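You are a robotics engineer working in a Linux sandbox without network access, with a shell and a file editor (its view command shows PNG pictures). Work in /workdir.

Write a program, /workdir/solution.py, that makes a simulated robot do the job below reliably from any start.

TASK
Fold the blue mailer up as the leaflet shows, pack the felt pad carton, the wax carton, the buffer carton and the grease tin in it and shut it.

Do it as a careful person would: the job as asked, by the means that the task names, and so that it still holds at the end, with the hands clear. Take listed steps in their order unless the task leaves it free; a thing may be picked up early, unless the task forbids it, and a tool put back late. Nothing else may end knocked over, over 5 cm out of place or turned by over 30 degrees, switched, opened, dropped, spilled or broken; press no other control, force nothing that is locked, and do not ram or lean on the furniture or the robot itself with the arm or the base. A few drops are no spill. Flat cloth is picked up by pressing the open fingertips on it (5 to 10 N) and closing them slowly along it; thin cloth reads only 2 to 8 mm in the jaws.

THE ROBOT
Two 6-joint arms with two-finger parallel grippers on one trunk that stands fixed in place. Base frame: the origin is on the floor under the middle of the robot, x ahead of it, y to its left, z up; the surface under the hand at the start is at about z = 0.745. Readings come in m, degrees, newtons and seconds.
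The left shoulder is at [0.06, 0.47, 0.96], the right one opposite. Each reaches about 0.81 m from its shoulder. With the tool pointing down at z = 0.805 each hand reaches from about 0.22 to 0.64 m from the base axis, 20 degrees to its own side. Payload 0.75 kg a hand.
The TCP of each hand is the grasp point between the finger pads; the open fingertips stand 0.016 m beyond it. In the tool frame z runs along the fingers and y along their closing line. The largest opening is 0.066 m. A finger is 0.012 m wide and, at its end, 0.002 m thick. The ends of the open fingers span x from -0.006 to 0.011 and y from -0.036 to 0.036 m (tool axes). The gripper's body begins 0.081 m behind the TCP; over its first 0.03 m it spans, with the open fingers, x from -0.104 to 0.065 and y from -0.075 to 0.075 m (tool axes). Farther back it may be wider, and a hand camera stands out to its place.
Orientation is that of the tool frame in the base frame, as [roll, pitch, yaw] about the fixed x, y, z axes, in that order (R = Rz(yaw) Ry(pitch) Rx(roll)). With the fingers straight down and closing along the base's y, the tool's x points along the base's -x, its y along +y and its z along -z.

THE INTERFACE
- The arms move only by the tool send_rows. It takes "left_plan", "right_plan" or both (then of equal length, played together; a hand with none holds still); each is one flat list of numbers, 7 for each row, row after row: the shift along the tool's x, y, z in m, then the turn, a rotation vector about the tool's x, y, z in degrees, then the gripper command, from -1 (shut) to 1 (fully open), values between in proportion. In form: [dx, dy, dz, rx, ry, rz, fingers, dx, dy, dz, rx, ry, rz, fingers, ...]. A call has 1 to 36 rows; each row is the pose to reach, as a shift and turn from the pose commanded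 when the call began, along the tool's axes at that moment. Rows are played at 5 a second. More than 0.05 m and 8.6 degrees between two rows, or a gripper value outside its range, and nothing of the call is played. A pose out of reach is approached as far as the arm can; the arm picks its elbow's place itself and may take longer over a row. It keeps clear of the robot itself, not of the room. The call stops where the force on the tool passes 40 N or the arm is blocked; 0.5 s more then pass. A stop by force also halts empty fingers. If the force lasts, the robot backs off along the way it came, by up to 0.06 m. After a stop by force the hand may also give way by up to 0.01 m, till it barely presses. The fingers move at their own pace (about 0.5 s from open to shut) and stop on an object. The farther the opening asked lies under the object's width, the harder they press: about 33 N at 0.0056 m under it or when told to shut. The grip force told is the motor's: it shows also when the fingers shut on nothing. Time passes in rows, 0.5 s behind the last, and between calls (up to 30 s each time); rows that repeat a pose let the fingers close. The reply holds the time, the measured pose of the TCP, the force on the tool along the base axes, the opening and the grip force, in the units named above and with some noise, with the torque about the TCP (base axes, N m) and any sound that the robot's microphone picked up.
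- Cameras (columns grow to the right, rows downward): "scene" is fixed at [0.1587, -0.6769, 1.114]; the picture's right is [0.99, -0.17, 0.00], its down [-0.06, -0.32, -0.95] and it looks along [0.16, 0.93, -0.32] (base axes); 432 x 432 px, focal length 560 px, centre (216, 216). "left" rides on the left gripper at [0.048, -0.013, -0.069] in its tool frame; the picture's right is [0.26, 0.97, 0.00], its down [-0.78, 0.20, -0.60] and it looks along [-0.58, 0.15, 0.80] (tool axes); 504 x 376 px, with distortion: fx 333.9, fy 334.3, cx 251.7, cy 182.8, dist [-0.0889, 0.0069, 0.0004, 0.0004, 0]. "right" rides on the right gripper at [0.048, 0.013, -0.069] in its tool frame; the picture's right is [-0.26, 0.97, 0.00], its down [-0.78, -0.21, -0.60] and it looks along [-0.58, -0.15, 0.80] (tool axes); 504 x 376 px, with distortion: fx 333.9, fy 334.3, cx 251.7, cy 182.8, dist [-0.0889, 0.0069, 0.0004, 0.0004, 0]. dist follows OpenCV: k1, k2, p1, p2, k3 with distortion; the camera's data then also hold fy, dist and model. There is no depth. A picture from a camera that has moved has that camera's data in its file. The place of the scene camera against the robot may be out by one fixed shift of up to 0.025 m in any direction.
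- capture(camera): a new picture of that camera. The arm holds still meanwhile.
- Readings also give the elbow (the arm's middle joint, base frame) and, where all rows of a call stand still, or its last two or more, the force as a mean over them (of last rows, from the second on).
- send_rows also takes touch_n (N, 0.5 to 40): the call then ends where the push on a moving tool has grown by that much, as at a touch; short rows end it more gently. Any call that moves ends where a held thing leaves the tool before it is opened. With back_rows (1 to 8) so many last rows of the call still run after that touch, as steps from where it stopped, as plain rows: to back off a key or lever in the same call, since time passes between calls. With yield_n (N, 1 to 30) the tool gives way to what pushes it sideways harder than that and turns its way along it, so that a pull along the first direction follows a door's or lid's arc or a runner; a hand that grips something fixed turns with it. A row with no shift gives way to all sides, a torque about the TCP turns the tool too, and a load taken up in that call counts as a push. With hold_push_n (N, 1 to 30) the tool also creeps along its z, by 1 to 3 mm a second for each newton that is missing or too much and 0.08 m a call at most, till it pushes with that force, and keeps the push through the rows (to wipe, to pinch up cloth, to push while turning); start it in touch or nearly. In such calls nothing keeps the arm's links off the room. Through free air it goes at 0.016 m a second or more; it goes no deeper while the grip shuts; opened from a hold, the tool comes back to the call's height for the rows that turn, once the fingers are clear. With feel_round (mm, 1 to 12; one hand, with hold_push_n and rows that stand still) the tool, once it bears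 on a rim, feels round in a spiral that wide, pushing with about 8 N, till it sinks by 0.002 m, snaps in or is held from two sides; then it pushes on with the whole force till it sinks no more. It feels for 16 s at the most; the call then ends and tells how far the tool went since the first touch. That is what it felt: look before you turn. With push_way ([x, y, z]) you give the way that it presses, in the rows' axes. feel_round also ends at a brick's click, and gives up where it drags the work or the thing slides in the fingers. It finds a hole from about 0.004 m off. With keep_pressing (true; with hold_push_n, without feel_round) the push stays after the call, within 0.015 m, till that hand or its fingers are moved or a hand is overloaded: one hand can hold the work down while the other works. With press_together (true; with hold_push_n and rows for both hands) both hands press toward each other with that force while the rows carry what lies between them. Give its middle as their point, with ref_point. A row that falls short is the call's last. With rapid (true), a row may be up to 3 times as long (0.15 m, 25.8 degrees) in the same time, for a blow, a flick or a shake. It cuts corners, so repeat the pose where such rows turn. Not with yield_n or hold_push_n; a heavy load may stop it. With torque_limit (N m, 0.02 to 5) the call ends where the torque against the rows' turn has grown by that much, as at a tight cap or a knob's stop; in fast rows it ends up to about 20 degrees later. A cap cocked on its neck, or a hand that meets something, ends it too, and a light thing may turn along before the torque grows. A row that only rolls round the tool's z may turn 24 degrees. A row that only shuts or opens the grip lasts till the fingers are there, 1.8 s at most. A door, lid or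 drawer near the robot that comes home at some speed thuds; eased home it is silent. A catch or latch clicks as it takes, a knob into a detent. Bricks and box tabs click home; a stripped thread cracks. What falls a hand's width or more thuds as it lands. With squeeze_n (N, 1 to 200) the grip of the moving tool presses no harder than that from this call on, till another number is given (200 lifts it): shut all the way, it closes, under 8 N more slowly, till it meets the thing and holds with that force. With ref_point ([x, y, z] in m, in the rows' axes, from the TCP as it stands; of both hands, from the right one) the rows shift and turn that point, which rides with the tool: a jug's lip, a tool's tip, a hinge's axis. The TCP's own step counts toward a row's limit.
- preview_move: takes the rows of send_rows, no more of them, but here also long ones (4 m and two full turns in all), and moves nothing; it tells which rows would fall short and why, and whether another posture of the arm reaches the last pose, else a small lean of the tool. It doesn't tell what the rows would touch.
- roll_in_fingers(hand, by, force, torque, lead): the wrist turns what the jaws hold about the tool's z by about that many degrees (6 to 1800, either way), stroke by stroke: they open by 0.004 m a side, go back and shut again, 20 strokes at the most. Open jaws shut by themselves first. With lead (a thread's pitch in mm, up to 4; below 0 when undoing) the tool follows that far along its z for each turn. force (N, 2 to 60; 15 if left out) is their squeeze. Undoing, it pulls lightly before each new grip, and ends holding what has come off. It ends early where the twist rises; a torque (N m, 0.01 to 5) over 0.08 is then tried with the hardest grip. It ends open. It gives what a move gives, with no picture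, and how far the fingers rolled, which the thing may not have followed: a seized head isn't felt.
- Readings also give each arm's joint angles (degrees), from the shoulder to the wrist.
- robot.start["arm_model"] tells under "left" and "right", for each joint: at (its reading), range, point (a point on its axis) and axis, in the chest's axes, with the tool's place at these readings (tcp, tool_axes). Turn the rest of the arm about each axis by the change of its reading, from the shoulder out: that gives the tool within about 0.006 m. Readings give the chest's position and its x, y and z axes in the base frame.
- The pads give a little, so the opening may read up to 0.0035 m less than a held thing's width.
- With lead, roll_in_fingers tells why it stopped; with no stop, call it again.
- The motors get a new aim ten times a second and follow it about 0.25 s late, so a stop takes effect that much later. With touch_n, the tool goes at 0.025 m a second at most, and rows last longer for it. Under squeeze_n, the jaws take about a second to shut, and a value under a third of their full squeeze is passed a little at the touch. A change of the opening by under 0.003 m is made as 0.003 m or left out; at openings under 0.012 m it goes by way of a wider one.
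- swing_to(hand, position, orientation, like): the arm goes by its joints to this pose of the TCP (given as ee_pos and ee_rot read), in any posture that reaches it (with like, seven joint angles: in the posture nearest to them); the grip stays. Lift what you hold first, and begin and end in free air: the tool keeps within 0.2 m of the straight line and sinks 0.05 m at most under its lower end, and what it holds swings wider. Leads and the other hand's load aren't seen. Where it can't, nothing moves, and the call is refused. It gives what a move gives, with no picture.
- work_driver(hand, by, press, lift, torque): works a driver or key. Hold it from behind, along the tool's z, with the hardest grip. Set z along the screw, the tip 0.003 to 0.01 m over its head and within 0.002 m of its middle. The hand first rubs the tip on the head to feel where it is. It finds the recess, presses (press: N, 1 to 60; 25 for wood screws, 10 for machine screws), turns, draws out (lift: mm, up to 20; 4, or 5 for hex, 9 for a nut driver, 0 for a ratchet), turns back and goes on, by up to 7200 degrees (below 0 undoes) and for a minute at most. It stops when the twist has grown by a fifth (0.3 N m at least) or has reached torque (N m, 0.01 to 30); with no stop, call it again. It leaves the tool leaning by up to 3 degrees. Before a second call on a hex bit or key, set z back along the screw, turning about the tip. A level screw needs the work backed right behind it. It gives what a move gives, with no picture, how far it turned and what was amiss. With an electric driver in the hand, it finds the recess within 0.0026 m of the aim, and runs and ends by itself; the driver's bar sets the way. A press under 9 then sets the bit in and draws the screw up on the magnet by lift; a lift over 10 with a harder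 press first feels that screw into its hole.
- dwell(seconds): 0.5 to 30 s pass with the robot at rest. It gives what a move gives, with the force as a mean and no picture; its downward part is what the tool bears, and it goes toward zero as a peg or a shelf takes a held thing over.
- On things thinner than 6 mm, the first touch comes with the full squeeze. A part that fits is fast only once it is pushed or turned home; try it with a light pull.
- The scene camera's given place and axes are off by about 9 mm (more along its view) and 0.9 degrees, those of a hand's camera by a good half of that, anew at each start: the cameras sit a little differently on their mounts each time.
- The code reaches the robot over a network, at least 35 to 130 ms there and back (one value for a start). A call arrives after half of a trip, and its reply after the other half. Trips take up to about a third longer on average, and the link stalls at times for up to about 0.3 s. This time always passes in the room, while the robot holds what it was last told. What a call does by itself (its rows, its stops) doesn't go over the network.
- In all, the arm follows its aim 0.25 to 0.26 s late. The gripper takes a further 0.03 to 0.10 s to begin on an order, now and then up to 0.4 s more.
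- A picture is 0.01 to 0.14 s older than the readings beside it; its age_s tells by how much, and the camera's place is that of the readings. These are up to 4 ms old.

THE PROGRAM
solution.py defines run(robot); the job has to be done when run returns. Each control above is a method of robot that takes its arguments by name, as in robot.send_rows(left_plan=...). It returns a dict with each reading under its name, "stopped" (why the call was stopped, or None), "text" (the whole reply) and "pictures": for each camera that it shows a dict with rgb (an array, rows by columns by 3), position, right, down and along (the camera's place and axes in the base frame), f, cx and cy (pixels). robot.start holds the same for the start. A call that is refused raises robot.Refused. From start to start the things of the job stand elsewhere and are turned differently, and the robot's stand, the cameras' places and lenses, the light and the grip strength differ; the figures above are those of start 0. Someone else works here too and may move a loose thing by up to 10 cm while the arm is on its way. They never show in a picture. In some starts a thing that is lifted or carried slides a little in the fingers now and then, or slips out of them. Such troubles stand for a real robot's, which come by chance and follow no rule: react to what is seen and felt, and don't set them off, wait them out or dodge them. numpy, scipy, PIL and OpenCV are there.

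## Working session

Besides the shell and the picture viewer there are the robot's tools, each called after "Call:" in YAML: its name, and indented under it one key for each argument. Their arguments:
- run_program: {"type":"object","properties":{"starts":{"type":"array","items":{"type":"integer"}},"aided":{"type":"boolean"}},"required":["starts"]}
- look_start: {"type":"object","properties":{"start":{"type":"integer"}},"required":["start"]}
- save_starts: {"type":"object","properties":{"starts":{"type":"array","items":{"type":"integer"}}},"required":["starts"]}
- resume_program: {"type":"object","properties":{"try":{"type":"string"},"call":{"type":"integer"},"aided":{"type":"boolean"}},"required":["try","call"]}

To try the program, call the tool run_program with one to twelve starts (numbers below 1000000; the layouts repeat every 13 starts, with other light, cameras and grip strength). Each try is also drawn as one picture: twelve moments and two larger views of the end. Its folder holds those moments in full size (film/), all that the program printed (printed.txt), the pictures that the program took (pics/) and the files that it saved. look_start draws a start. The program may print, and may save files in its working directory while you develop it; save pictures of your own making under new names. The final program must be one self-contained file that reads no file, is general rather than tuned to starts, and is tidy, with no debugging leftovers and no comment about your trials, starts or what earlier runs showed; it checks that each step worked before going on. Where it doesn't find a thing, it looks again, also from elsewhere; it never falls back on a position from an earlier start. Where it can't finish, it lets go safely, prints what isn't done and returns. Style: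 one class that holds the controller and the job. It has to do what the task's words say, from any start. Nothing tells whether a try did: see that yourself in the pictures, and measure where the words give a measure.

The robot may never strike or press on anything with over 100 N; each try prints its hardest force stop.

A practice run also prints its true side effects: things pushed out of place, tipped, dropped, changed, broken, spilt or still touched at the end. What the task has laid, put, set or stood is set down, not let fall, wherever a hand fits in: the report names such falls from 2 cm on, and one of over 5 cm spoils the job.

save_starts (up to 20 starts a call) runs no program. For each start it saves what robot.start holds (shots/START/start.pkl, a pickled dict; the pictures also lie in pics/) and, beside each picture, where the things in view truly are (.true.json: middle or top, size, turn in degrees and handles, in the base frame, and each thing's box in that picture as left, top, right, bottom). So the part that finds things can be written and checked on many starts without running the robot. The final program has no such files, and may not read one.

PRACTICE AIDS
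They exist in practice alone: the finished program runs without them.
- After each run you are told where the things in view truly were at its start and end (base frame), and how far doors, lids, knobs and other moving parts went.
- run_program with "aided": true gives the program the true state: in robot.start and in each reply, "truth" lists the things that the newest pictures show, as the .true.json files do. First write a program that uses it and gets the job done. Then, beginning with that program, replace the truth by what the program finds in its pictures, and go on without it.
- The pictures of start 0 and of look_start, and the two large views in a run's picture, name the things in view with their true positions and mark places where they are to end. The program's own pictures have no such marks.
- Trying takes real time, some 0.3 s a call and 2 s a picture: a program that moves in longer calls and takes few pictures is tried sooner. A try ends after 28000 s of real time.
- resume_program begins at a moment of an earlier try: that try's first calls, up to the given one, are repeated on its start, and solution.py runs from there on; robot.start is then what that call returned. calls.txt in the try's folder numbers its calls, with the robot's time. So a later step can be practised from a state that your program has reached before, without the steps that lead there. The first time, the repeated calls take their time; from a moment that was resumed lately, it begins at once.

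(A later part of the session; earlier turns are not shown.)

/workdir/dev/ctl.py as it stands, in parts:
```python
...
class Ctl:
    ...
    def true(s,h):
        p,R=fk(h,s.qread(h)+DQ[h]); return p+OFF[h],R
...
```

```bash
cd /workdir; ls dev runs; cat dev/kin.py dev/base.py dev/true4.py dev/ctl.py dev/e7.py dev/mk.sh
```

```text
dev:
base.py
cam.py
ctl.py
dry.py
e1.py
e2.py
e3.py
e4.py
e5.py
e6.py
e7.py
errfit.py
kin.py
mk.sh
outline.py
outline2.py
sheet.py
sysid.py
true4.py

runs:
002_start0
003_start4
004_start4
005_start4
006_start17
006_start4
007_start4
008_start4
009_start4
010_start4
import numpy as np
from scipy.spatial.transform import Rotation as Rot
def RPY(r): return Rot.from_euler('xyz', r, degrees=True).as_matrix()
def toRPY(R): return Rot.from_matrix(R).as_euler('xyz', degrees=True)
def Rx(a):
    c,s=np.cos(np.radians(a)),np.sin(np.radians(a)); return np.array([[1,0,0],[0,c,-s],[0,s,c]])
def Ry(a):
    c,s=np.cos(np.radians(a)),np.sin(np.radians(a)); return np.array([[c,0,s],[0,1,0],[-s,0,c]])
def Rz(a):
    c,s=np.cos(np.radians(a)),np.sin(np.radians(a)); return np.array([[c,-s,0],[s,c,0],[0,0,1]])
def unit(v): v=np.asarray(v,float); return v/np.linalg.norm(v)
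DOWN=np.diag([-1.,1,-1])
TOOL=np.array([[0,0,1.],[0,1,0],[-1,0,0]])
SH={'left':np.array([.06,.47,.96]),'right':np.array([.06,-.47,.96])}
SG={'left':-1,'right':1}
LIM=np.array([[-175,175],[-104,70],[2,178],[-175,175],[-105,126],[-175,175]])
LW=0.2
def fk(h,q,full=False):
    s=SG[h]
    R1=Rz(s*q[0]); R2=R1@Ry(q[1]); e=SH[h]+R2@[.05955,0,.3]
    R3=R2@Ry(q[2]-90); w=e+R3@[.3,0,0]
    R4=R3@Rx(s*q[3]); R5=R4@Ry(q[4]); R6=R5@Rx(s*q[5])
    p=w+R6@[LW,0,0]
    if full: return p,R6@TOOL,e,w,[R1,R2,R3,R4,R5,R6]
    return p,R6@TOOL
def ik(h,p,R,flip=False):
    s=SG[h]; R6=R@TOOL.T; w=p-R6[:,0]*LW-SH[h]
    a=np.degrees(np.arctan2(w[1],w[0])); r=np.hypot(w[0],w[1]); d=np.hypot(r,w[2]); L=np.hypot(.05955,.3)
    if d>L+.3-1e-4: return None
    el=np.degrees(np.arctan2(w[2],r)); A=np.degrees(np.arccos((L*L+d*d-.09)/(2*L*d))); B=np.degrees(np.arccos((.09+d*d-L*L)/(2*.3*d)))
    q2=np.degrees(np.arctan2(.3,.05955))-(el+A); q3=B-el-q2+90
    M=(Rz(a)@Ry(q2+q3-90)).T@R6
    q5=np.degrees(np.arccos(np.clip(M[0,0],-1,1))); q4=np.degrees(np.arctan2(M[1,0],-M[2,0])); q6=np.degrees(np.arctan2(M[0,1],M[0,2]))
    if flip: q5=-q5; q4=(q4+360)%360-180; q6=(q6+360)%360-180
    return np.array([s*a,q2,q3,s*q4,q5,s*q6])
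def q6(r,h): a=r[h+'_joint angles']; return np.array(a[:2]+a[3:],float)
import pickle, json
class Dev:
    def __init__(s,robot):
        s.r=robot; s.last=robot.start; s.caps=[]; s.log=[]
        s.cmd={h:[np.array(s.last[h+'_ee_pos']),RPY(s.last[h+'_ee_rot'])] for h in SH}
        s.g={h:1.0 for h in SH}
    def pose(s,h): return np.array(s.last[h+'_ee_pos']),RPY(s.last[h+'_ee_rot'])
    def swing(s,h,p,R):
        q=ik(h,np.array(p),R)
        r=s.r.swing_to(hand=h,position=[float(x) for x in p],orientation=[float(x) for x in toRPY(R)],like=[float(x) for x in np.insert(q,2,0)])
        s.last=r; s.cmd[h]=[np.array(p,float),R]; return r
    def path(s,ways,step=0.02,turn=5,hold=1,**kw):
        """ways: {hand:[(p,R,g),...]} same count"""
        n=len(next(iter(ways.values()))); rows={h:[] for h in ways}; cur={h:(s.cmd[h][0],s.cmd[h][1],s.g[h]) for h in ways}
        for i in range(n):
            m=1
            for h in ways:
                p,R,g=ways[h][i]; m=max(m,int(np.ceil(np.linalg.norm(p-cur[h][0])/step-1e-6)),int(np.ceil(Rot.from_matrix(cur[h][1].T@R).magnitude()*57.3/turn-1e-6)))
            for h in ways:
                p,R,g=ways[h][i]; p=np.array(p,float); p0,R0,g0=cur[h]; rv=Rot.from_matrix(R0.T@R).as_rotvec()
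                if g is None: g=g0
                for k in range(1,m+1): rows[h].append((p0+(p-p0)*k/m,R0@Rot.from_rotvec(rv*k/m).as_matrix(),g0+(g-g0)*k/m))
                cur[h]=(p,R,g)
        for h in ways: rows[h]+=[rows[h][-1]]*hold
        N=len(next(iter(rows.values())))
        for a in range(0,N,36):
            plan={}
            for h in ways:
                p0,R0=s.cmd[h]; L=[]
                for p,R,g in rows[h][a:a+36]: L+=[*(R0.T@(p-p0)),*Rot.from_matrix(R0.T@R).as_rotvec(degrees=True),g]
                plan[h+'_plan']=[float(x) for x in L]
            r=s.r.send_rows(**plan,**kw); s.last=r
            for h in ways:
                p,R,g=rows[h][a:a+36][-1]; s.cmd[h]=[p,R]; s.g[h]=g
            s.log.append((dict(s.cmd),{k:v for k,v in r.items() if k!='pictures'}))
            sh=[l for l in r['text'].split('\n') if 'out of reach' in l]
            if sh: raise RuntimeError(sh)
            if r['stopped']:
                print('STOPPED',r['stopped'])
                for h in ways: s.cmd[h]=list(s.pose(h))
                break
        return r
    def go(s,h,p=None,R=None,g=None,**kw):
        return s.path({h:[(s.cmd[h][0] if p is None else np.array(p,float),s.cmd[h][1] if R is None else R,g)]},**kw)
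    def cap(s,c,tag=''):
        r=s.r.capture(camera=c); s.caps.append(dict(cam=c,tag=tag,pic=r['pictures'][c],truth=r.get('truth'),read={k:v for k,v in s.last.items() if k not in('pictures','truth','arm_model')},cmd=dict(s.cmd)))
        s.truth=r.get('truth'); return r
    def save(s): pickle.dump(s.caps,open('caps.pkl','wb')); pickle.dump(s.log,open('log.pkl','wb'))
    def show(s,h,tag=''):
        p,R=s.pose(h); pc,Rc=s.cmd[h]
        print(tag,h[0],'p',(p*1000).round(1),'err',((p-pc)*1000).round(1),Rot.from_matrix(R@Rc.T).as_rotvec(degrees=True).round(1),'F',s.last.get(h+'_mean force',s.last[h+'_force']),'w',s.last[h+'_width'],ang(s.last.get('truth')))
def ang(T):
    if not T: return ''
    o=''
    for t in T:
        if t['name']=='blue mailer': o+=' M%s %g t%g'%(t['centre'],t['yaw'],t['tilt'])
        if 'now' in t and abs(t['now'])>0.6: o+=' %s=%g'%(''.join(w[0] if w!='lid' else 'L' for w in t['name'].split()[2:]),t['now'])
    return o
def frame(z,x):
    z=unit(z); x=np.array(x,float); x=unit(x-z*(x@z)); return np.column_stack([x,np.cross(z,x),z])
def run(robot):
    d=Dev(robot)
    try: exp(d)
    finally: d.save()
DQ={'left':np.array([0.68,0.65,-0.65,-3.04,1.9,-1.74]),'right':np.array([2.5,1.68,-1.55,-7.36,0.78,-2.97])}
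OFF={'left':np.array([.0034,-.0033,0]),'right':np.zeros(3)}
MM=np.array([.386,.152,.745]); MR=Rz(6)
def W(u,v,z=0): return MM+MR@np.array([u,v,z])/1000
def toread(h,p,R):
    q=ik(h,p-OFF[h],R)
    assert q is not None,('reach',h,p)
    return fk(h,q-DQ[h])
def true(d,h):
    p,R=fk(h,ik(h,*d.pose(h))+DQ[h]); return p+OFF[h],R
SAG=np.array([0,1.4,0.5,0,0,0])
def cmdof(h,p,R):
    q=ik(h,p-OFF[h],R)
    assert q is not None,('reach',h,p)
    return fk(h,q-DQ[h]-SAG)
def tipgo(d,h,pts,tip,**kw):
    """pts: (tip position, R, g)"""
    return d.path({h:[(*cmdof(h,p-R@tip,R),g) for p,R,g in pts]},**kw)
def tshow(d,h,tip,tag=''):
    p,R=true(d,h); t=MR.T@(p+R@tip-MM)*1000
    print(tag,h[0],t.round(1),'F',(MR.T@d.last.get(h+'_mean force',d.last[h+'_force'])).round(1),'w',d.last[h+'_width'],ang(d.last.get('truth')))
def tilt(az,t,xdir):
    """fingers lean t deg from straight down toward azimuth az (mailer frame)"""
    z=MR@Rz(az)@[np.sin(np.radians(t)),0,-np.cos(np.radians(t))]
    return frame(z,MR@Rz(xdir)@[1,0,0])
KP=np.radians(1)*np.array([92,265,227,37,37,15.])
FRIC=np.array([.22,.53,.43,.2,.15,.2])
SAGK=np.array([0,.145,.13,.75,.6,0])
def jac(h,q):
    p,R,e,w,Rs=fk(h,q,True); s=SG[h]
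    ax=np.array([np.array([0,0,s]),Rs[1][:,1],Rs[2][:,1],s*Rs[3][:,0],Rs[4][:,1],s*Rs[5][:,0]]); o=np.array([SH[h],SH[h],e,w,w,w])
    return np.vstack([np.cross(ax,p-o).T,ax.T])
def torque(h,q):
    p,R,e,w,Rs=fk(h,q,True); s=SG[h]
    ms=[(0.79,SH[h]+Rs[1]@[.02,0,.23],1),(0.32,e+Rs[2]@[.105,0,0],2),(0.41,e+Rs[2]@[.25,0,0],3),(.115,w+Rs[4]@[.046,0,.01],4),(.6,p+R@[-.025,0,-.095],5)]
    ax=[np.array([0,0,s]),Rs[1][:,1],Rs[2][:,1],s*Rs[3][:,0],Rs[4][:,1],s*Rs[5][:,0]]; o=[SH[h],SH[h],e,w,w,w]
    return np.array([sum(np.cross(c-o[j],[0,0,-9.81*ma])@ax[j] for ma,c,k in ms if k>=j) for j in range(6)])
T0=np.array([0.002,0,.016])
def tipof(side,g): return np.array([0.002,side*0.0165*(g+1),.016])
class Ctl:
    def __init__(s,d):
        s.d=d; s.des={}; s.sg={h:np.zeros(6) for h in SH}; s.F={h:np.zeros(3) for h in SH}; s.bias={h:np.zeros(6) for h in SH}
        for h in SH: s.des[h]=s.true(h)
    def qread(s,h): return ik(h,*s.d.pose(h))
    def true(s,h):
        p,R=fk(h,s.qread(h)+DQ[h]); return p+OFF[h],R
    def qof(s,h,p,R):
        q=ik(h,p-OFF[h],R)
        assert q is not None,('reach',h,p)
        assert np.all((q>LIM[:,0])&(q<LIM[:,1])),('limit',h,q)
        return q-DQ[h]
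    def aim(s,h,q,F): return q-SAGK*torque(h,q)+FRIC*s.sg[h]+jac(h,q)[:3].T@F/KP+s.bias[h]
    def swing(s,h,p,R,tip=T0):
        p=p-R@tip; s.sg[h]=np.zeros(6); s.F[h]=np.zeros(3); s.d.swing(h,*fk(h,s.aim(h,s.qof(h,p,R),np.zeros(3)))); s.des[h]=(p,R)
    def move(s,ways,tips={},step=0.02,turn=5,hold=2,**kw):
        """ways {h:[(p|None,R|None,g|None,F|None)]}, p = tip"""
        d=s.d; rows={h:[] for h in ways}; cur={}; qp={}
        for h in ways:
            t=tips.get(h,T0); cur[h]=(s.des[h][0]+s.des[h][1]@t,s.des[h][1],d.g[h],s.F[h]); qp[h]=s.qof(h,*s.des[h])
        for i in range(len(next(iter(ways.values())))):
            nx={}; m=1
            for h in ways:
                w=list(ways[h][i])+[None]*4; nx[h]=tuple(c if a is None else (np.array(a,float) if k!=2 else a) for k,(a,c) in enumerate(zip(w,cur[h])))
                m=max(m,int(np.ceil(np.linalg.norm(nx[h][0]-cur[h][0])/step-1e-6)),int(np.ceil(Rot.from_matrix(cur[h][1].T@nx[h][1]).magnitude()*57.3/turn-1e-6)))
            for h in ways:
                p0,R0,g0,F0=cur[h]; p,R,g,F=nx[h]; rv=Rot.from_matrix(R0.T@R).as_rotvec()
                for k in range(1,m+1):
                    a=k/m; Rk=R0@Rot.from_rotvec(rv*a).as_matrix(); pk=p0+(p-p0)*a-Rk@tips.get(h,T0); q=s.qof(h,pk,Rk)
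                    s.sg[h]=np.clip(s.sg[h]+(q-qp[h])/.15,-1,1); qp[h]=q
                    rows[h].append((*fk(h,s.aim(h,q,F0+(F-F0)*a)),g0+(g-g0)*a))
                s.des[h]=(pk,Rk); s.F[h]=F
            cur=nx
        return d.path(rows,step=0.049,turn=8.5,hold=hold,**kw)
    def go(s,h,p=None,R=None,g=None,F=None,tip=T0,**kw): return s.move({h:[(p,R,g,F)]},{h:tip},**kw)
    def settle(s,h,tol=0.0008,n=4):
        for k in range(n):
            p,R=s.true(h)
            if np.linalg.norm(p-s.des[h][0])<tol: break
            q=s.qof(h,*s.des[h]); qr=s.qread(h); e=q-qr; big=abs(e)>.06
            qc=ik(h,*s.d.cmd[h]); ns=np.where(big,np.sign(e),s.sg[h])
            s.bias[h]+=np.where(big&(ns*s.sg[h]>.5),e*.7,np.where(big&(ns*s.sg[h]<-.5),e*.7,0)); s.sg[h]=ns
            s.d.path({h:[(*fk(h,s.aim(h,q,s.F[h])),None)]},hold=1)
    def show(s,h,tip=T0,tag=''):
        d=s.d; p,R=s.true(h); t=MR.T@(p+R@tip-MM)*1000; e=MR.T@(p+R@tip-s.des[h][0]-s.des[h][1]@tip)*1000
        print(tag,h[0],t.round(1),'e',e.round(1),'F',(MR.T@d.last.get(h+'_mean force',d.last[h+'_force'])).round(0),'w',round(d.last[h+'_width']*1000,1),ang(d.last.get('truth')),[l for l in d.last['text'].split('\n') if 'sound' in l or 'click' in l] or '')
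def resync(d):
    global MM,MR
    T={t['name']:t for t in (d.last.get('truth') or [])}
    if 'blue mailer' in T:
        t=T['blue mailer']; MM=np.array([*t['centre'][:2],.745]); MR=Rz(t['yaw']+90)
def Md(v): return MR@np.array(v,float)
def pivot_lift(c,h,a,out,xdir,ang=55,sq=5,press=8,gap=66):
    """a: (u,v) of the pressing finger, out: azimuth toward the free edge"""
    d=c.d; R=tilt(out,-1.5,xdir); o=Md(Rz(out)@[1,0,0]); sA=-np.sign(R[:,1]@o); g=gap/33-1; TA=tipof(sA,g); TB=tipof(-sA,g)
    c.move({h:[(W(*a,90),R,g),(W(*a,10),R,g)]},{h:TA}); c.settle(h)
    c.go(h,W(*a,3),F=[0,0,-press],tip=TA,step=.002); c.show(h,TA,'A'); c.show(h,TB,'B')
    c.go(h,g=-1,tip=TA,hold=6,squeeze_n=sq); w=d.last[h+'_width']; c.show(h,tipof(-sA,w/.033-1),'B shut'); print(d.last[h+'_finger_force'])
    TA=tipof(sA,w/.033-1); p,Rn=c.true(h); pa=p+Rn@TA; pa[2]=.748
    for t in (5,15,30,45,ang):
        c.go(h,pa,tilt(out,t,xdir),tip=TA,turn=3); c.show(h,TA,t)
    c.go(h,g=1,F=[0,0,0],tip=TA,hold=3,squeeze_n=200); c.go(h,pa+[0,0,.05]-o*.04,tip=TA); c.go(h,pa+[0,0,.12],tilt(out,0,xdir),tip=TA); c.show(h,TA,'off')
def exp(d):
    np.set_printoptions(suppress=True)
    c=Ctl(d); h='left'
    c.swing('right',np.array([.25,-.3,.95]),DOWN)
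    R=tilt(0,0,180)
    c.swing(h,W(0,0,100),R); d.cap('scene'); d.cap('left')
    c.go(h,W(0,0,10),g=1); c.go(h,W(0,0,3),F=[0,0,-5],step=.003); c.show(h)
    c.go(h,W(0,40,3),step=.004); c.show(h)
    c.go(h,W(30,40,3),step=.004); c.show(h)
    c.go(h,W(30,40,3),tilt(0,0,195),turn=2); c.show(h)
    c.go(h,W(0,30,3),tilt(0,0,180),turn=2,step=.004); c.show(h)
    c.go(h,W(0,30,60),F=[0,0,0]); c.show(h); resync(d)
    pivot_lift(c,h,(-88,96),90,180); resync(d)
    pivot_lift(c,h,(88,-96),-90,180); resync(d)
    d.cap('scene')
#!/bin/bash
cd /workdir; cat dev/kin.py dev/base.py "$@" > solution.py
```

View /workdir/start0/pics/000_scene.png

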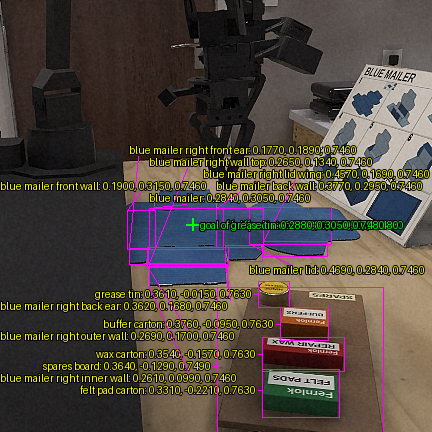

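```bash
cd /workdir; sed -i 's/    pivot_lift(c,h,(88,-96),-90,180); resync(d)/    pivot_lift(c,h,(88,96),90,180); resync(d)\n    pivot_lift(c,h,(0,171),90,180); resync(d)/' dev/e7.py; dev/mk.sh dev/true4.py dev/ctl.py dev/e7.py; python3 dev/dry.py 4 | tail -5; cat dev/dry.py; python3 - <<'E'
import json
T=json.load(open('/workdir/shots/4/pics/000_scene.true.json'))
print(json.dumps(T)[:3000])
E
```

```text
dry ok
import sys,pickle,runpy,os,io,contextlib; sys.path.insert(0,'/workdir/dev')
from kin import *
class Fake:
    class Refused(Exception): pass
    def __init__(s,n):
        s.start=pickle.load(open(f'/workdir/shots/{n}/start.pkl','rb')); s.s=dict(s.start); s.c={h:[np.array(s.s[h+'_ee_pos']),RPY(s.s[h+'_ee_rot'])] for h in SH}; s.trace=[]; s.g={h:1 for h in SH}
    def rep(s):
        for h in SH: s.s[h+'_ee_pos']=list(s.c[h][0]); s.s[h+'_ee_rot']=list(toRPY(s.c[h][1])); s.s[h+'_width']=(s.g[h]+1)*.033
        return dict(s.s)
    def swing_to(s,hand,position,orientation,like=None): s.c[hand]=[np.array(position),RPY(orientation)]; return s.rep()
    def send_rows(s,left_plan=None,right_plan=None,**k):
        for h,pl in (('left',left_plan),('right',right_plan)):
            if pl is None: continue
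            a=np.array(pl).reshape(-1,7); assert len(a)<=36; d=np.diff(np.vstack([np.zeros(7),a]),axis=0); assert np.linalg.norm(d[:,:3],axis=1).max()<=.05
            p,R=s.c[h]; s.c[h]=[p+R@a[-1,:3],R@Rot.from_rotvec(a[-1,3:6],degrees=True).as_matrix()]; s.g[h]=a[-1,6]
        return s.rep()
    def capture(s,camera): return s.rep()
    def dwell(s,seconds): return s.rep()
if __name__=='__main__':
    os.chdir('/tmp')
    with contextlib.redirect_stdout(io.StringIO()): runpy.run_path('/workdir/solution.py')['run'](Fake(int(sys.argv[1])))
    print('dry ok')
{"time_s": 0.0, "things": [{"name": "blue mailer", "centre": [0.386, 0.152, 0.746], "size": [0.206, 0.123, 0.003], "yaw": -84.0, "tilt": 0, "foot_top_z": [0.745, 0.748], "box": [171, 197, 239, 238]}, {"name": "felt pad carton", "centre": [0.424, -0.345, 0.763], "size": [0.07, 0.042, 0.018], "yaw": -169.0, "tilt": 0, "foot_top_z": [0.754, 0.772], "box": [237, 333, 295, 373]}, {"name": "blue mailer inside", "top": [0.389, 0.152, 0.748], "size": [0.162, 0.096], "yaw": -84.0}, {"name": "wax carton", "centre": [0.411, -0.278, 0.763], "size": [0.085, 0.026, 0.018], "yaw": -169.0, "tilt": 0, "foot_top_z": [0.754, 0.772], "box": [219, 308, 276, 339]}, {"name": "buffer carton", "centre": [0.398, -0.213, 0.763], "size": [0.055, 0.04, 0.018], "yaw": -169.0, "tilt": 0, "foot_top_z": [0.754, 0.772], "box": [213, 285, 252, 313]}, {"name": "grease tin", "centre": [0.343, -0.153, 0.763], "size": [0.041, 0.041, 0.018], "yaw": -169.0, "tilt": 0, "foot_top_z": [0.754, 0.772], "box": [184, 271, 208, 292]}, {"name": "blue mailer front wall", "centre": [0.292, 0.143, 0.746], "moves": "turns", "axis": [-0.1, 1.0, 0.0], "pivot": [0.324, 0.146, 0.746], "now": 0.0, "shut_open": [90.0, 0.0], "box": [146, 202, 184, 241]}, {"name": "blue mailer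 right front ear", "centre": [0.306, 0.016, 0.746], "handles": [[0.312, -0.005, 0.746]], "moves": "turns", "axis": [-1.0, -0.1, 0.0], "pivot": [0.301, 0.043, 0.746], "now": -0.0, "shut_open": [90.0, 0.0], "box": [155, 237, 187, 253]}, {"name": "blue mailer right outer wall", "centre": [0.399, 0.017, 0.746], "moves": "turns", "axis": [-1.0, -0.1, 0.0], "pivot": [0.395, 0.049, 0.746], "now": 0.0, "shut_open": [90.0, 0.0], "box": [184, 232, 248, 253]}, {"name": "blue mailer right wall top", "centre": [0.402, -0.019, 0.746], "moves": "turns", "axis": [-1.0, -0.1, 0.0], "pivot": [0.402, -0.016, 0.746], "now": 0.0, "shut_open": [90.0, 0.0], "box": [191, 246, 247, 254]}, {"name": "blue mailer back wall", "centre": [0.479, 0.161, 0.746], "moves": "turns", "axis": [0.1, -1.0, 0.0], "pivot": [0.447, 0.158, 0.746], "now": -0.0, "shut_open": [90.0, 0.0], "box": [219, 196, 267, 232]}, {"name": "spares board", "centre": [0.405, -0.249, 0.749], "size": [0.15, 0.28, 0.009], "yaw": -169.0, "tilt": 0, "foot_top_z": [0.745, 0.754], "box": [174, 265, 327, 397]}, {"name": "blue mailer right back ear", "centre": [0.49, 0.034, 0.746], "handles": [[0.488, 0.012, 0.746]], "moves": "turns", "axis": [-1.0, -0.1, 0.0], "pivot": [0.489, 0.062, 0.746], "now": 0.0, "shut_open": [90.0, 0.0], "box": [240, 229, 269, 244]}, {"name": "blue mailer left front ear", "centre": [0.281, 0.27, 0.746], "handles": [[0.283, 0.292, 0.746]], "moves": "turns", "axis": [1.0, 0.1, 0.0], "pivot": [0.282, 0.242, 0.746], "now": -0.0, "shut_open": [90.0, 0.0], "box": [147, 194, 170, 204]}, {"name": "blue mailer right inner wall", "centre": [0.406, -0.054, 0.746], "handles": [[0.408, -0.078, 0.746]], "moves": "turns", "axis": [-1.0, -0.1, 0.0], "pivot": [0.402, -0.022, 0.746], "now": 0.0, "
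```

Call:
run_program:
  starts: [4]
  aided: true

```text
start 4: the program ran to its end; ended at 112 s after 54 calls; force stops 0; side effects: none; picture: runs/011_start4/film.png
truly, at the start (base frame, m): blue mailer middle [0.386, 0.152, 0.746], turned -84.0 degrees; felt pad carton middle [0.424, -0.345, 0.763], turned -169.0 degrees; blue mailer inside top [0.389, 0.152, 0.748], turned -84.0 degrees; wax carton middle [0.411, -0.278, 0.763], turned -169.0 degrees; buffer carton middle [0.398, -0.213, 0.763], turned -169.0 degrees; grease tin middle [0.343, -0.153, 0.763], turned -169.0 degrees; blue mailer front wall middle [0.292, 0.143, 0.746], turned to 0.0 degrees (shut 90.0, open 0.0); blue mailer right front ear middle [0.306, 0.016, 0.746], turned to -0.0 degrees (shut 90.0, open 0.0); blue mailer right outer wall middle [0.399, 0.017, 0.746], turned to 0.0 degrees (shut 90.0, open 0.0); blue mailer right wall top middle [0.402, -0.019, 0.746], turned to 0.0 degrees (shut 90.0, open 0.0); blue mailer back wall middle [0.479, 0.161, 0.746], turned to -0.0 degrees (shut 90.0, open 0.0); spares board middle [0.405, -0.249, 0.749], turned -169.0 degrees; blue mailer right back ear middle [0.49, 0.034, 0.746], turned to 0.0 degrees (shut 90.0, open 0.0); blue mailer left front ear middle [0.281, 0.27, 0.746], turned to -0.0 degrees (shut 90.0, open 0.0); blue mailer right inner wall middle [0.406, -0.054, 0.746], turned to 0.0 degrees (shut 90.0, open 0.0); blue mailer left outer wall middle [0.372, 0.287, 0.746], turned to 0.0 degrees (shut 90.0, open 0.0)
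truly, at the end (base frame, m): blue mailer middle [0.399, 0.186, 0.747], turned -87.0 degrees; felt pad carton middle [0.424, -0.345, 0.763], turned -169.0 degrees; blue mailer inside top [0.403, 0.186, 0.748], turned -87.0 degrees; wax carton middle [0.411, -0.278, 0.763], turned -169.0 degrees; buffer carton middle [0.398, -0.213, 0.763], turned -169.0 degrees; grease tin middle [0.343, -0.153, 0.763], turned -169.0 degrees; blue mailer left inner wall middle [0.386, 0.393, 0.747], turned to 0.2 degrees (shut 90.0, open 0.0); blue mailer left wall top middle [0.388, 0.358, 0.747], turned to -0.0 degrees (shut 90.0, open 0.0); blue mailer left outer wall middle [0.391, 0.322, 0.747], turned to -0.0 degrees (shut 90.0, open 0.0); blue mailer left front ear middle [0.299, 0.308, 0.749], turned to 4.2 degrees (shut 90.0, open 0.0); blue mailer left back ear middle [0.484, 0.319, 0.747], turned to 0.1 degrees (shut 90.0, open 0.0); blue mailer left lid wing middle [0.579, 0.314, 0.747], turned to 0.1 degrees (shut 90.0, open 0.0); blue mailer front wall middle [0.305, 0.181, 0.747], turned to 0.0 degrees (shut 90.0, open 0.0); blue mailer back wall middle [0.493, 0.192, 0.747], turned to -0.0 degrees (shut 90.0, open 0.0); spares board middle [0.405, -0.249, 0.749], turned -169.0 degrees; blue mailer lid middle [0.585, 0.197, 0.747], turned to 0.0 degrees (shut 90.0, open 0.0)
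truly, parts that move: blue mailer front wall turns from 90 (shut) to 0 (open) degrees: 0 at the start, 0 to 0 on the way, 0 at the end; blue mailer right front ear turns from 90 (shut) to 0 (open) degrees: -0 at the start, -0 to -0 on the way, 0 at the end; blue mailer right outer wall turns from 90 (shut) to 0 (open) degrees: 0 at the start, 0 to 0 on the way, 0 at the end; blue mailer right wall top turns from 90 (shut) to 0 (open) degrees: 0 at the start, 0 to 0 on the way, 0 at the end; blue mailer back wall turns from 90 (shut) to 0 (open) degrees: -0 at the start, -0 to -0 on the way, -0 at the end; blue mailer right back ear turns from 90 (shut) to 0 (open) degrees: 0 at the start, 0 to 0 on the way, 0 at the end; blue mailer left front ear turns from 90 (shut) to 0 (open) degrees: -0 at the start, -0 to 16.4 on the way, 4.2 at the end; blue mailer right inner wall turns from 90 (shut) to 0 (open) degrees: 0 at the start, 0 to 0 on the way, 0 at the end
, 0.747] -87 t0 lfe=6.9 
15 l [-89.7 102.5   3. ] e [ 0.  1. -0.] F [-4.  5. 10.] w 53.5  M[0.395, 0.181, 0.747] -87 t0 lfe=16.4 
30 l [-89.8 100.7  -0.5] e [-0.1 -0.7 -3.5] F [-3.  5.  4.] w 31.2  M[0.394, 0.182, 0.747] -87 t0 lfe=4 
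45 l [-90.9  99.5  -2.7] e [-1.1 -2.  -5.7] F [-3.  6.  3.] w 0.0  M[0.394, 0.182, 0.747] -87 t0 lfe=4 
55 l [-90.5  98.9  -3.1] e [-0.8 -2.6 -6.1] F [-4.  7.  4.] w 0.0  M[0.394, 0.182, 0.747] -87 t0 lfe=4 
off l [-89.8 100.5 123.8] e [-0.  -1.   0.8] F [ 6. -5. -1.] w 65.8  M[0.396, 0.18, 0.747] -87 t0 lfe=4.1 
A l [85.4 98.9  1. ] e [-2.6  2.9 -2. ] F [ 1. -0. 13.] w 65.5  M[0.396, 0.18, 0.747] -87 t0 lfe=4.1 
B l [ 85.5 164.9  -0.2] e [-2.5  2.9 -1.5] F [ 1. -0. 13.] w 65.5  M[0.396, 0.18, 0.747] -87 t0 lfe=4.1 
B shut l [ 85.5 157.8  -0.3] e [-2.5  1.2 -1.7] F [-3.  0. 11.] w 55.4  M[0.396, 0.18, 0.747] -87 t0 lfe=4.1 
5.9
5 l [ 85.4 102.9   1.4] e [-0.1  0.5 -1.6] F [-6.  3.  7.] w 54.6  M[0.396, 0.18, 0.747] -87 t0 lbe=6.2 lfe=4.1 
15 l [ 84.5 100.3  -0.7] e [-1.  -2.1 -3.7] F [-5.  2.  7.] w 37.1  M[0.396, 0.185, 0.747] -87 t0 lfe=4.1 
30 l [ 82.3 103.5  -4.2] e [-3.1  1.  -7.2] F [-8.  6.  3.] w 0.0  M[0.395, 0.188, 0.747] -86 t0 lfe=4.2 
45 l [ 82.3 101.7  -5.7] e [-3.1 -0.8 -8.7] F [-9.  8.  3.] w 0.0  M[0.395, 0.188, 0.747] -86 t0 lfe=4.2 
55 l [ 82.4 101.7  -6.4] e [-3.  -0.8 -9.4] F [-10.   9.   4.] w 0.0  M[0.395, 0.188, 0.747] -86 t0 lfe=4.2 
off l [ 85.3 104.  120.4] e [-0.2  1.6 -2.6] F [10. -5. -2.] w 66.0  M[0.399, 0.184, 0.746] -87 t0 lfe=4.2 
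A l [ -4.9 172.3   1.4] e [-4.9  1.3 -1.6] F [ 1.  0. 14.] w 65.8  M[0.399, 0.184, 0.747] -87 t0 lfe=4.2 
B l [ -4.8 238.3  -0. ] e [-4.8  1.3 -1.3] F [ 1.  0. 14.] w 65.8  M[0.399, 0.184, 0.747] -87 t0 lfe=4.2 
B shut l [ -4.9 237.6  -0.1] e [-4.9  1.1 -1.4] F [ 0. -0. 14.] w 65.0  M[0.399, 0.184, 0.747] -87 t0 lfe=4.2 
7.1
5 l [ -7.2 174.6   1.9] e [-2.3  2.  -1.1] F [-4.  2.  2.] w 53.4  M[0.399, 0.184, 0.747] -86 t0 liw=0.9 lwt=1 lfe=4.2 
15 l [ -9.  173.8  -2.4] e [-4.1  1.2 -5.4] F [-5.  3.  4.] w 25.9  M[0.398, 0.187, 0.747] -86 t0 lfe=4.2 
30 l [ -7.8 173.5  -1.9] e [-3.   0.8 -4.9] F [-5.  4.  3.] w 0.0  M[0.398, 0.187, 0.747] -86 t0 lfe=4.2 
45 l [ -7.5 171.2  -4.2] e [-2.6 -1.5 -7.2] F [-5.  5.  3.] w 0.0  M[0.398, 0.187, 0.747] -86 t0 lfe=4.2 
55 l [ -6.1 171.1  -4.6] e [-1.2 -1.6 -7.6] F [-5.  5.  4.] w 0.0  M[0.398, 0.187, 0.747] -86 t0 lfe=4.2 
off l [ -6.  174.1 121.6] e [-1.2  1.5 -1.4] F [ 8. -3. -2.] w 66.0  M[0.399, 0.186, 0.747] -87 t0 lfe=4.2
```

```bash
cd /workdir; head -16 runs/011_start4/printed.txt
```

```text
 l [-1.5  0.7  2.1] e [-1.5  0.7 -0.9] F [-1.  1. 11.] w 65.6  M[0.386, 0.152, 0.746] -84 t0 
 l [-2.8 37.6  1.9] e [-2.8 -2.4 -1.1] F [ 5. -8.  1.] w 65.7  M[0.381, 0.183, 0.746] -86 t0 
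 l [23.9 36.2  1.9] e [-6.1 -3.8 -1.1] F [-10.   5.   9.] w 66.0  M[0.405, 0.182, 0.746] -87 t0 
 l [28.6 39.   1.8] e [-1.4 -1.  -1.2] F [ 2. -2.  5.] w 66.0  M[0.412, 0.183, 0.746] -86 t0 
 l [ 4.3 34.2  2. ] e [ 4.3  4.2 -1. ] F [ 7. -5.  1.] w 65.9  M[0.396, 0.179, 0.746] -87 t0 
 l [-1.2 30.5 56.1] e [-1.2  0.5 -3.9] F [-1.  1. -5.] w 66.0  M[0.395, 0.179, 0.746] -87 t0 
A l [-90.1  99.    2.3] e [-2.1  3.  -0.7] F [-2.  1. 12.] w 65.9  M[0.395, 0.179, 0.747] -87 t0 
B l [-89.9 165.    0.9] e [-1.9  3.  -0.4] F [-2.  1. 12.] w 65.9  M[0.395, 0.179, 0.747] -87 t0 
B shut l [-89.5 158.    0.7] e [-1.5  0.8 -0.7] F [-2. -0. 11.] w 56.6  M[0.394, 0.18, 0.747] -87 t0 
4.8
5 l [-89.7 102.4   2.6] e [ 0.   0.9 -0.4] F [-3.  4.  9.] w 53.4  M[0.395, 0.181, 0.747] -87 t0 lfe=6.9 
15 l [-89.7 102.5   3. ] e [ 0.  1. -0.] F [-4.  5. 10.] w 53.5  M[0.395, 0.181, 0.747] -87 t0 lfe=16.4 
30 l [-89.8 100.7  -0.5] e [-0.1 -0.7 -3.5] F [-3.  5.  4.] w 31.2  M[0.394, 0.182, 0.747] -87 t0 lfe=4 
45 l [-90.9  99.5  -2.7] e [-1.1 -2.  -5.7] F [-3.  6.  3.] w 0.0  M[0.394, 0.182, 0.747] -87 t0 lfe=4 
55 l [-90.5  98.9  -3.1] e [-0.8 -2.6 -6.1] F [-4.  7.  4.] w 0.0  M[0.394, 0.182, 0.747] -87 t0 lfe=4 
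off l [-89.8 100.5 123.8] e [-0.  -1.   0.8] F [ 6. -5. -1.] w 65.8  M[0.396, 0.18, 0.747] -87 t0 lfe=4.1 
```

View /workdir/runs/011_start4/film.png

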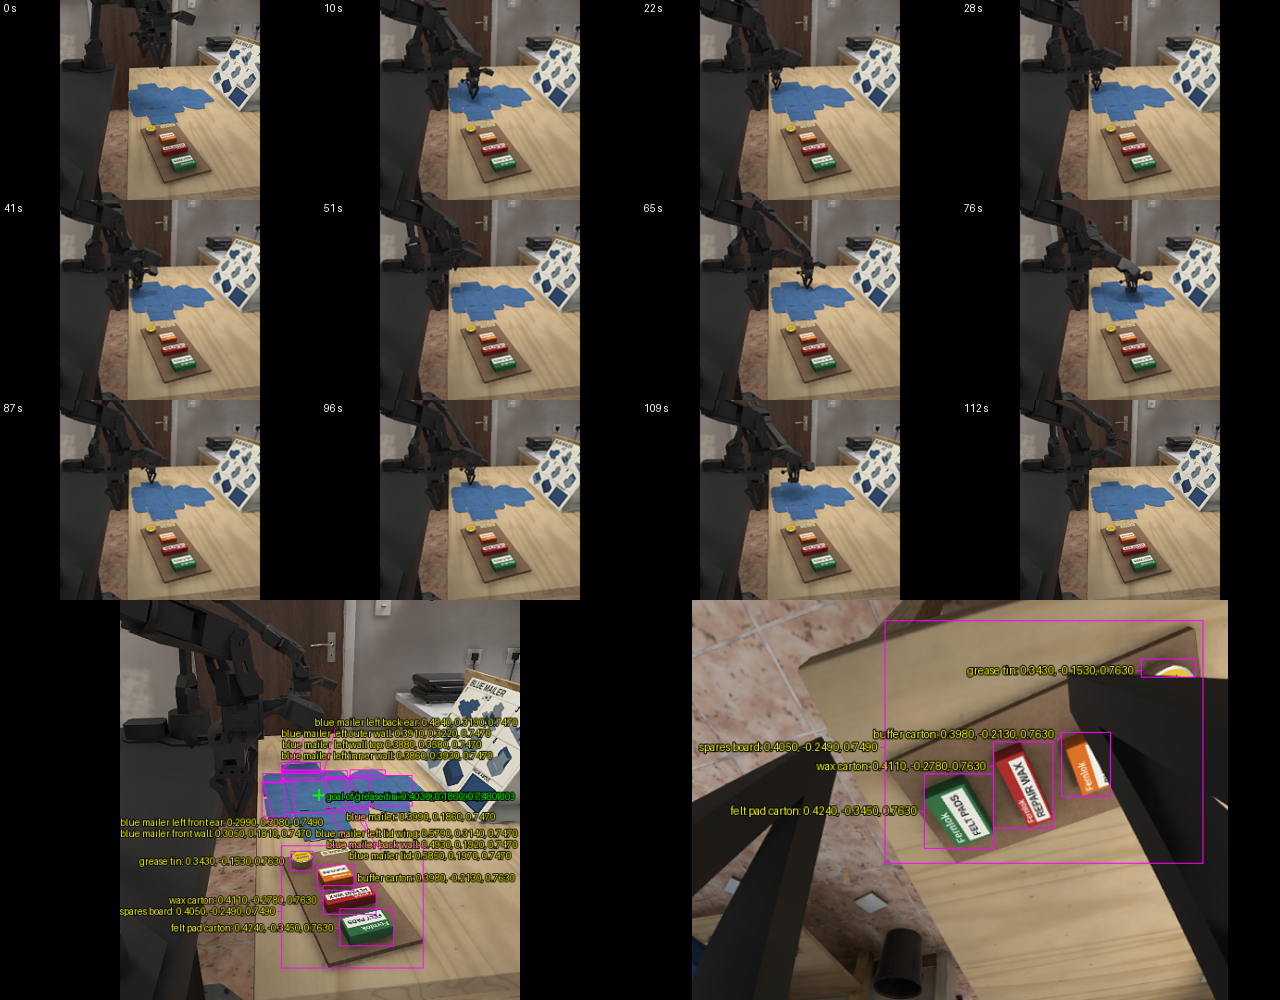

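```bash
cd /workdir; cat dev/e6.py; echo ----; cat dev/e5.py | head -40; cat runs/011_start4/calls.txt | tail -3
```

```text
def exp(d):
    np.set_printoptions(suppress=True)
    c=Ctl(d)
    Rr=tilt(75,42,-15)
    c.swing('left',W(-60,200,200),DOWN)
    c.swing('right',W(-72,0,120),Rr)
    c.go('right',W(-72,0,20),g=-1)
    c.go('right',W(-72,0,2),F=[0,0,-12],step=.004); c.show('right')
    h='left'; Rl=tilt(-90,20,0); T=tipof(np.sign(-Rl[2,1]),1)
    Rl=tilt(-90,20,180); T=tipof(np.sign(-Rl[2,1]),1)
    c.move({h:[(W(-82,166,100),Rl,1),(W(-82,166,10),Rl,1)]},{h:T}); c.settle(h)
    c.go(h,W(-82,166,1),tip=T,step=.003); c.settle(h); c.show(h,T)
    d.cap('left')
    def arc(a,r): return W(-82,101+r*np.cos(np.radians(a)),1.5+r*np.sin(np.radians(a)))
    c.go(h,arc(0,53),step=.002,tip=T); c.show(h,T)
    for a in (10,20,30,40,50,60):
        c.go(h,arc(a,53),step=.003,tip=T); c.show(h,T,a)
    c.go(h,arc(60,90),step=.01,tip=T); c.show(h,T,'off')
    c.go(h,hold=20,tip=T); c.show(h,T,'off')
    d.cap('left')
    c.move({h:[(W(-82,175,60),),(W(-82,175,5),)]},{h:T})
    for A in (70,90,110,130):
        c.move({h:[(arc(a,42),) for a in range(10,A+1,10)]},{h:T},step=.005); c.show(h,T,A)
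        c.move({h:[(arc(a,42),) for a in range(A,9,-10)]},{h:T},step=.005); c.show(h,T,'back')
        c.go(h,hold=20,tip=T); c.show(h,T,'later')
    d.cap('left')
----
def exp(d):
    c=Ctl(d)
    Rr=tilt(70,42,-20)
    c.swing('left',W(0,250,200),DOWN)
    c.swing('right',W(0,-20,120),Rr)
    c.go('right',W(0,-20,20),g=-1); c.show('right')
    c.go('right',W(0,-20,2),F=[0,0,-10],step=.004); c.show('right')
    Rl=tilt(-90,25,180); s=np.sign(-Rl[2,1]); T=tipof(s,1); h='left'
    c.move({h:[(W(0,246,100),Rl,1),(W(0,246,10),Rl,1)]},{h:T}); c.show(h,T); c.settle(h); c.show(h,T)
    c.go(h,W(0,246,1),tip=T,step=.003); c.show(h,T); c.settle(h); c.show(h,T)
    for v in (242,238,234):
        c.go(h,W(0,v,1),tip=T,step=.002); c.show(h,T,v)
    d.cap('left','push')
    for a in (1,2,4,7,10,15,20,30):
        c.go(h,W(0,103.4+130*np.cos(np.radians(a)),1+130*np.sin(np.radians(a))),tip=T,step=.003); c.show(h,T,a)
    d.cap('left','lift'); d.cap('scene'); c.show(h,T)
52 108.7 s send_rows
53 112.1 s send_rows
54 112.1 s capture
```

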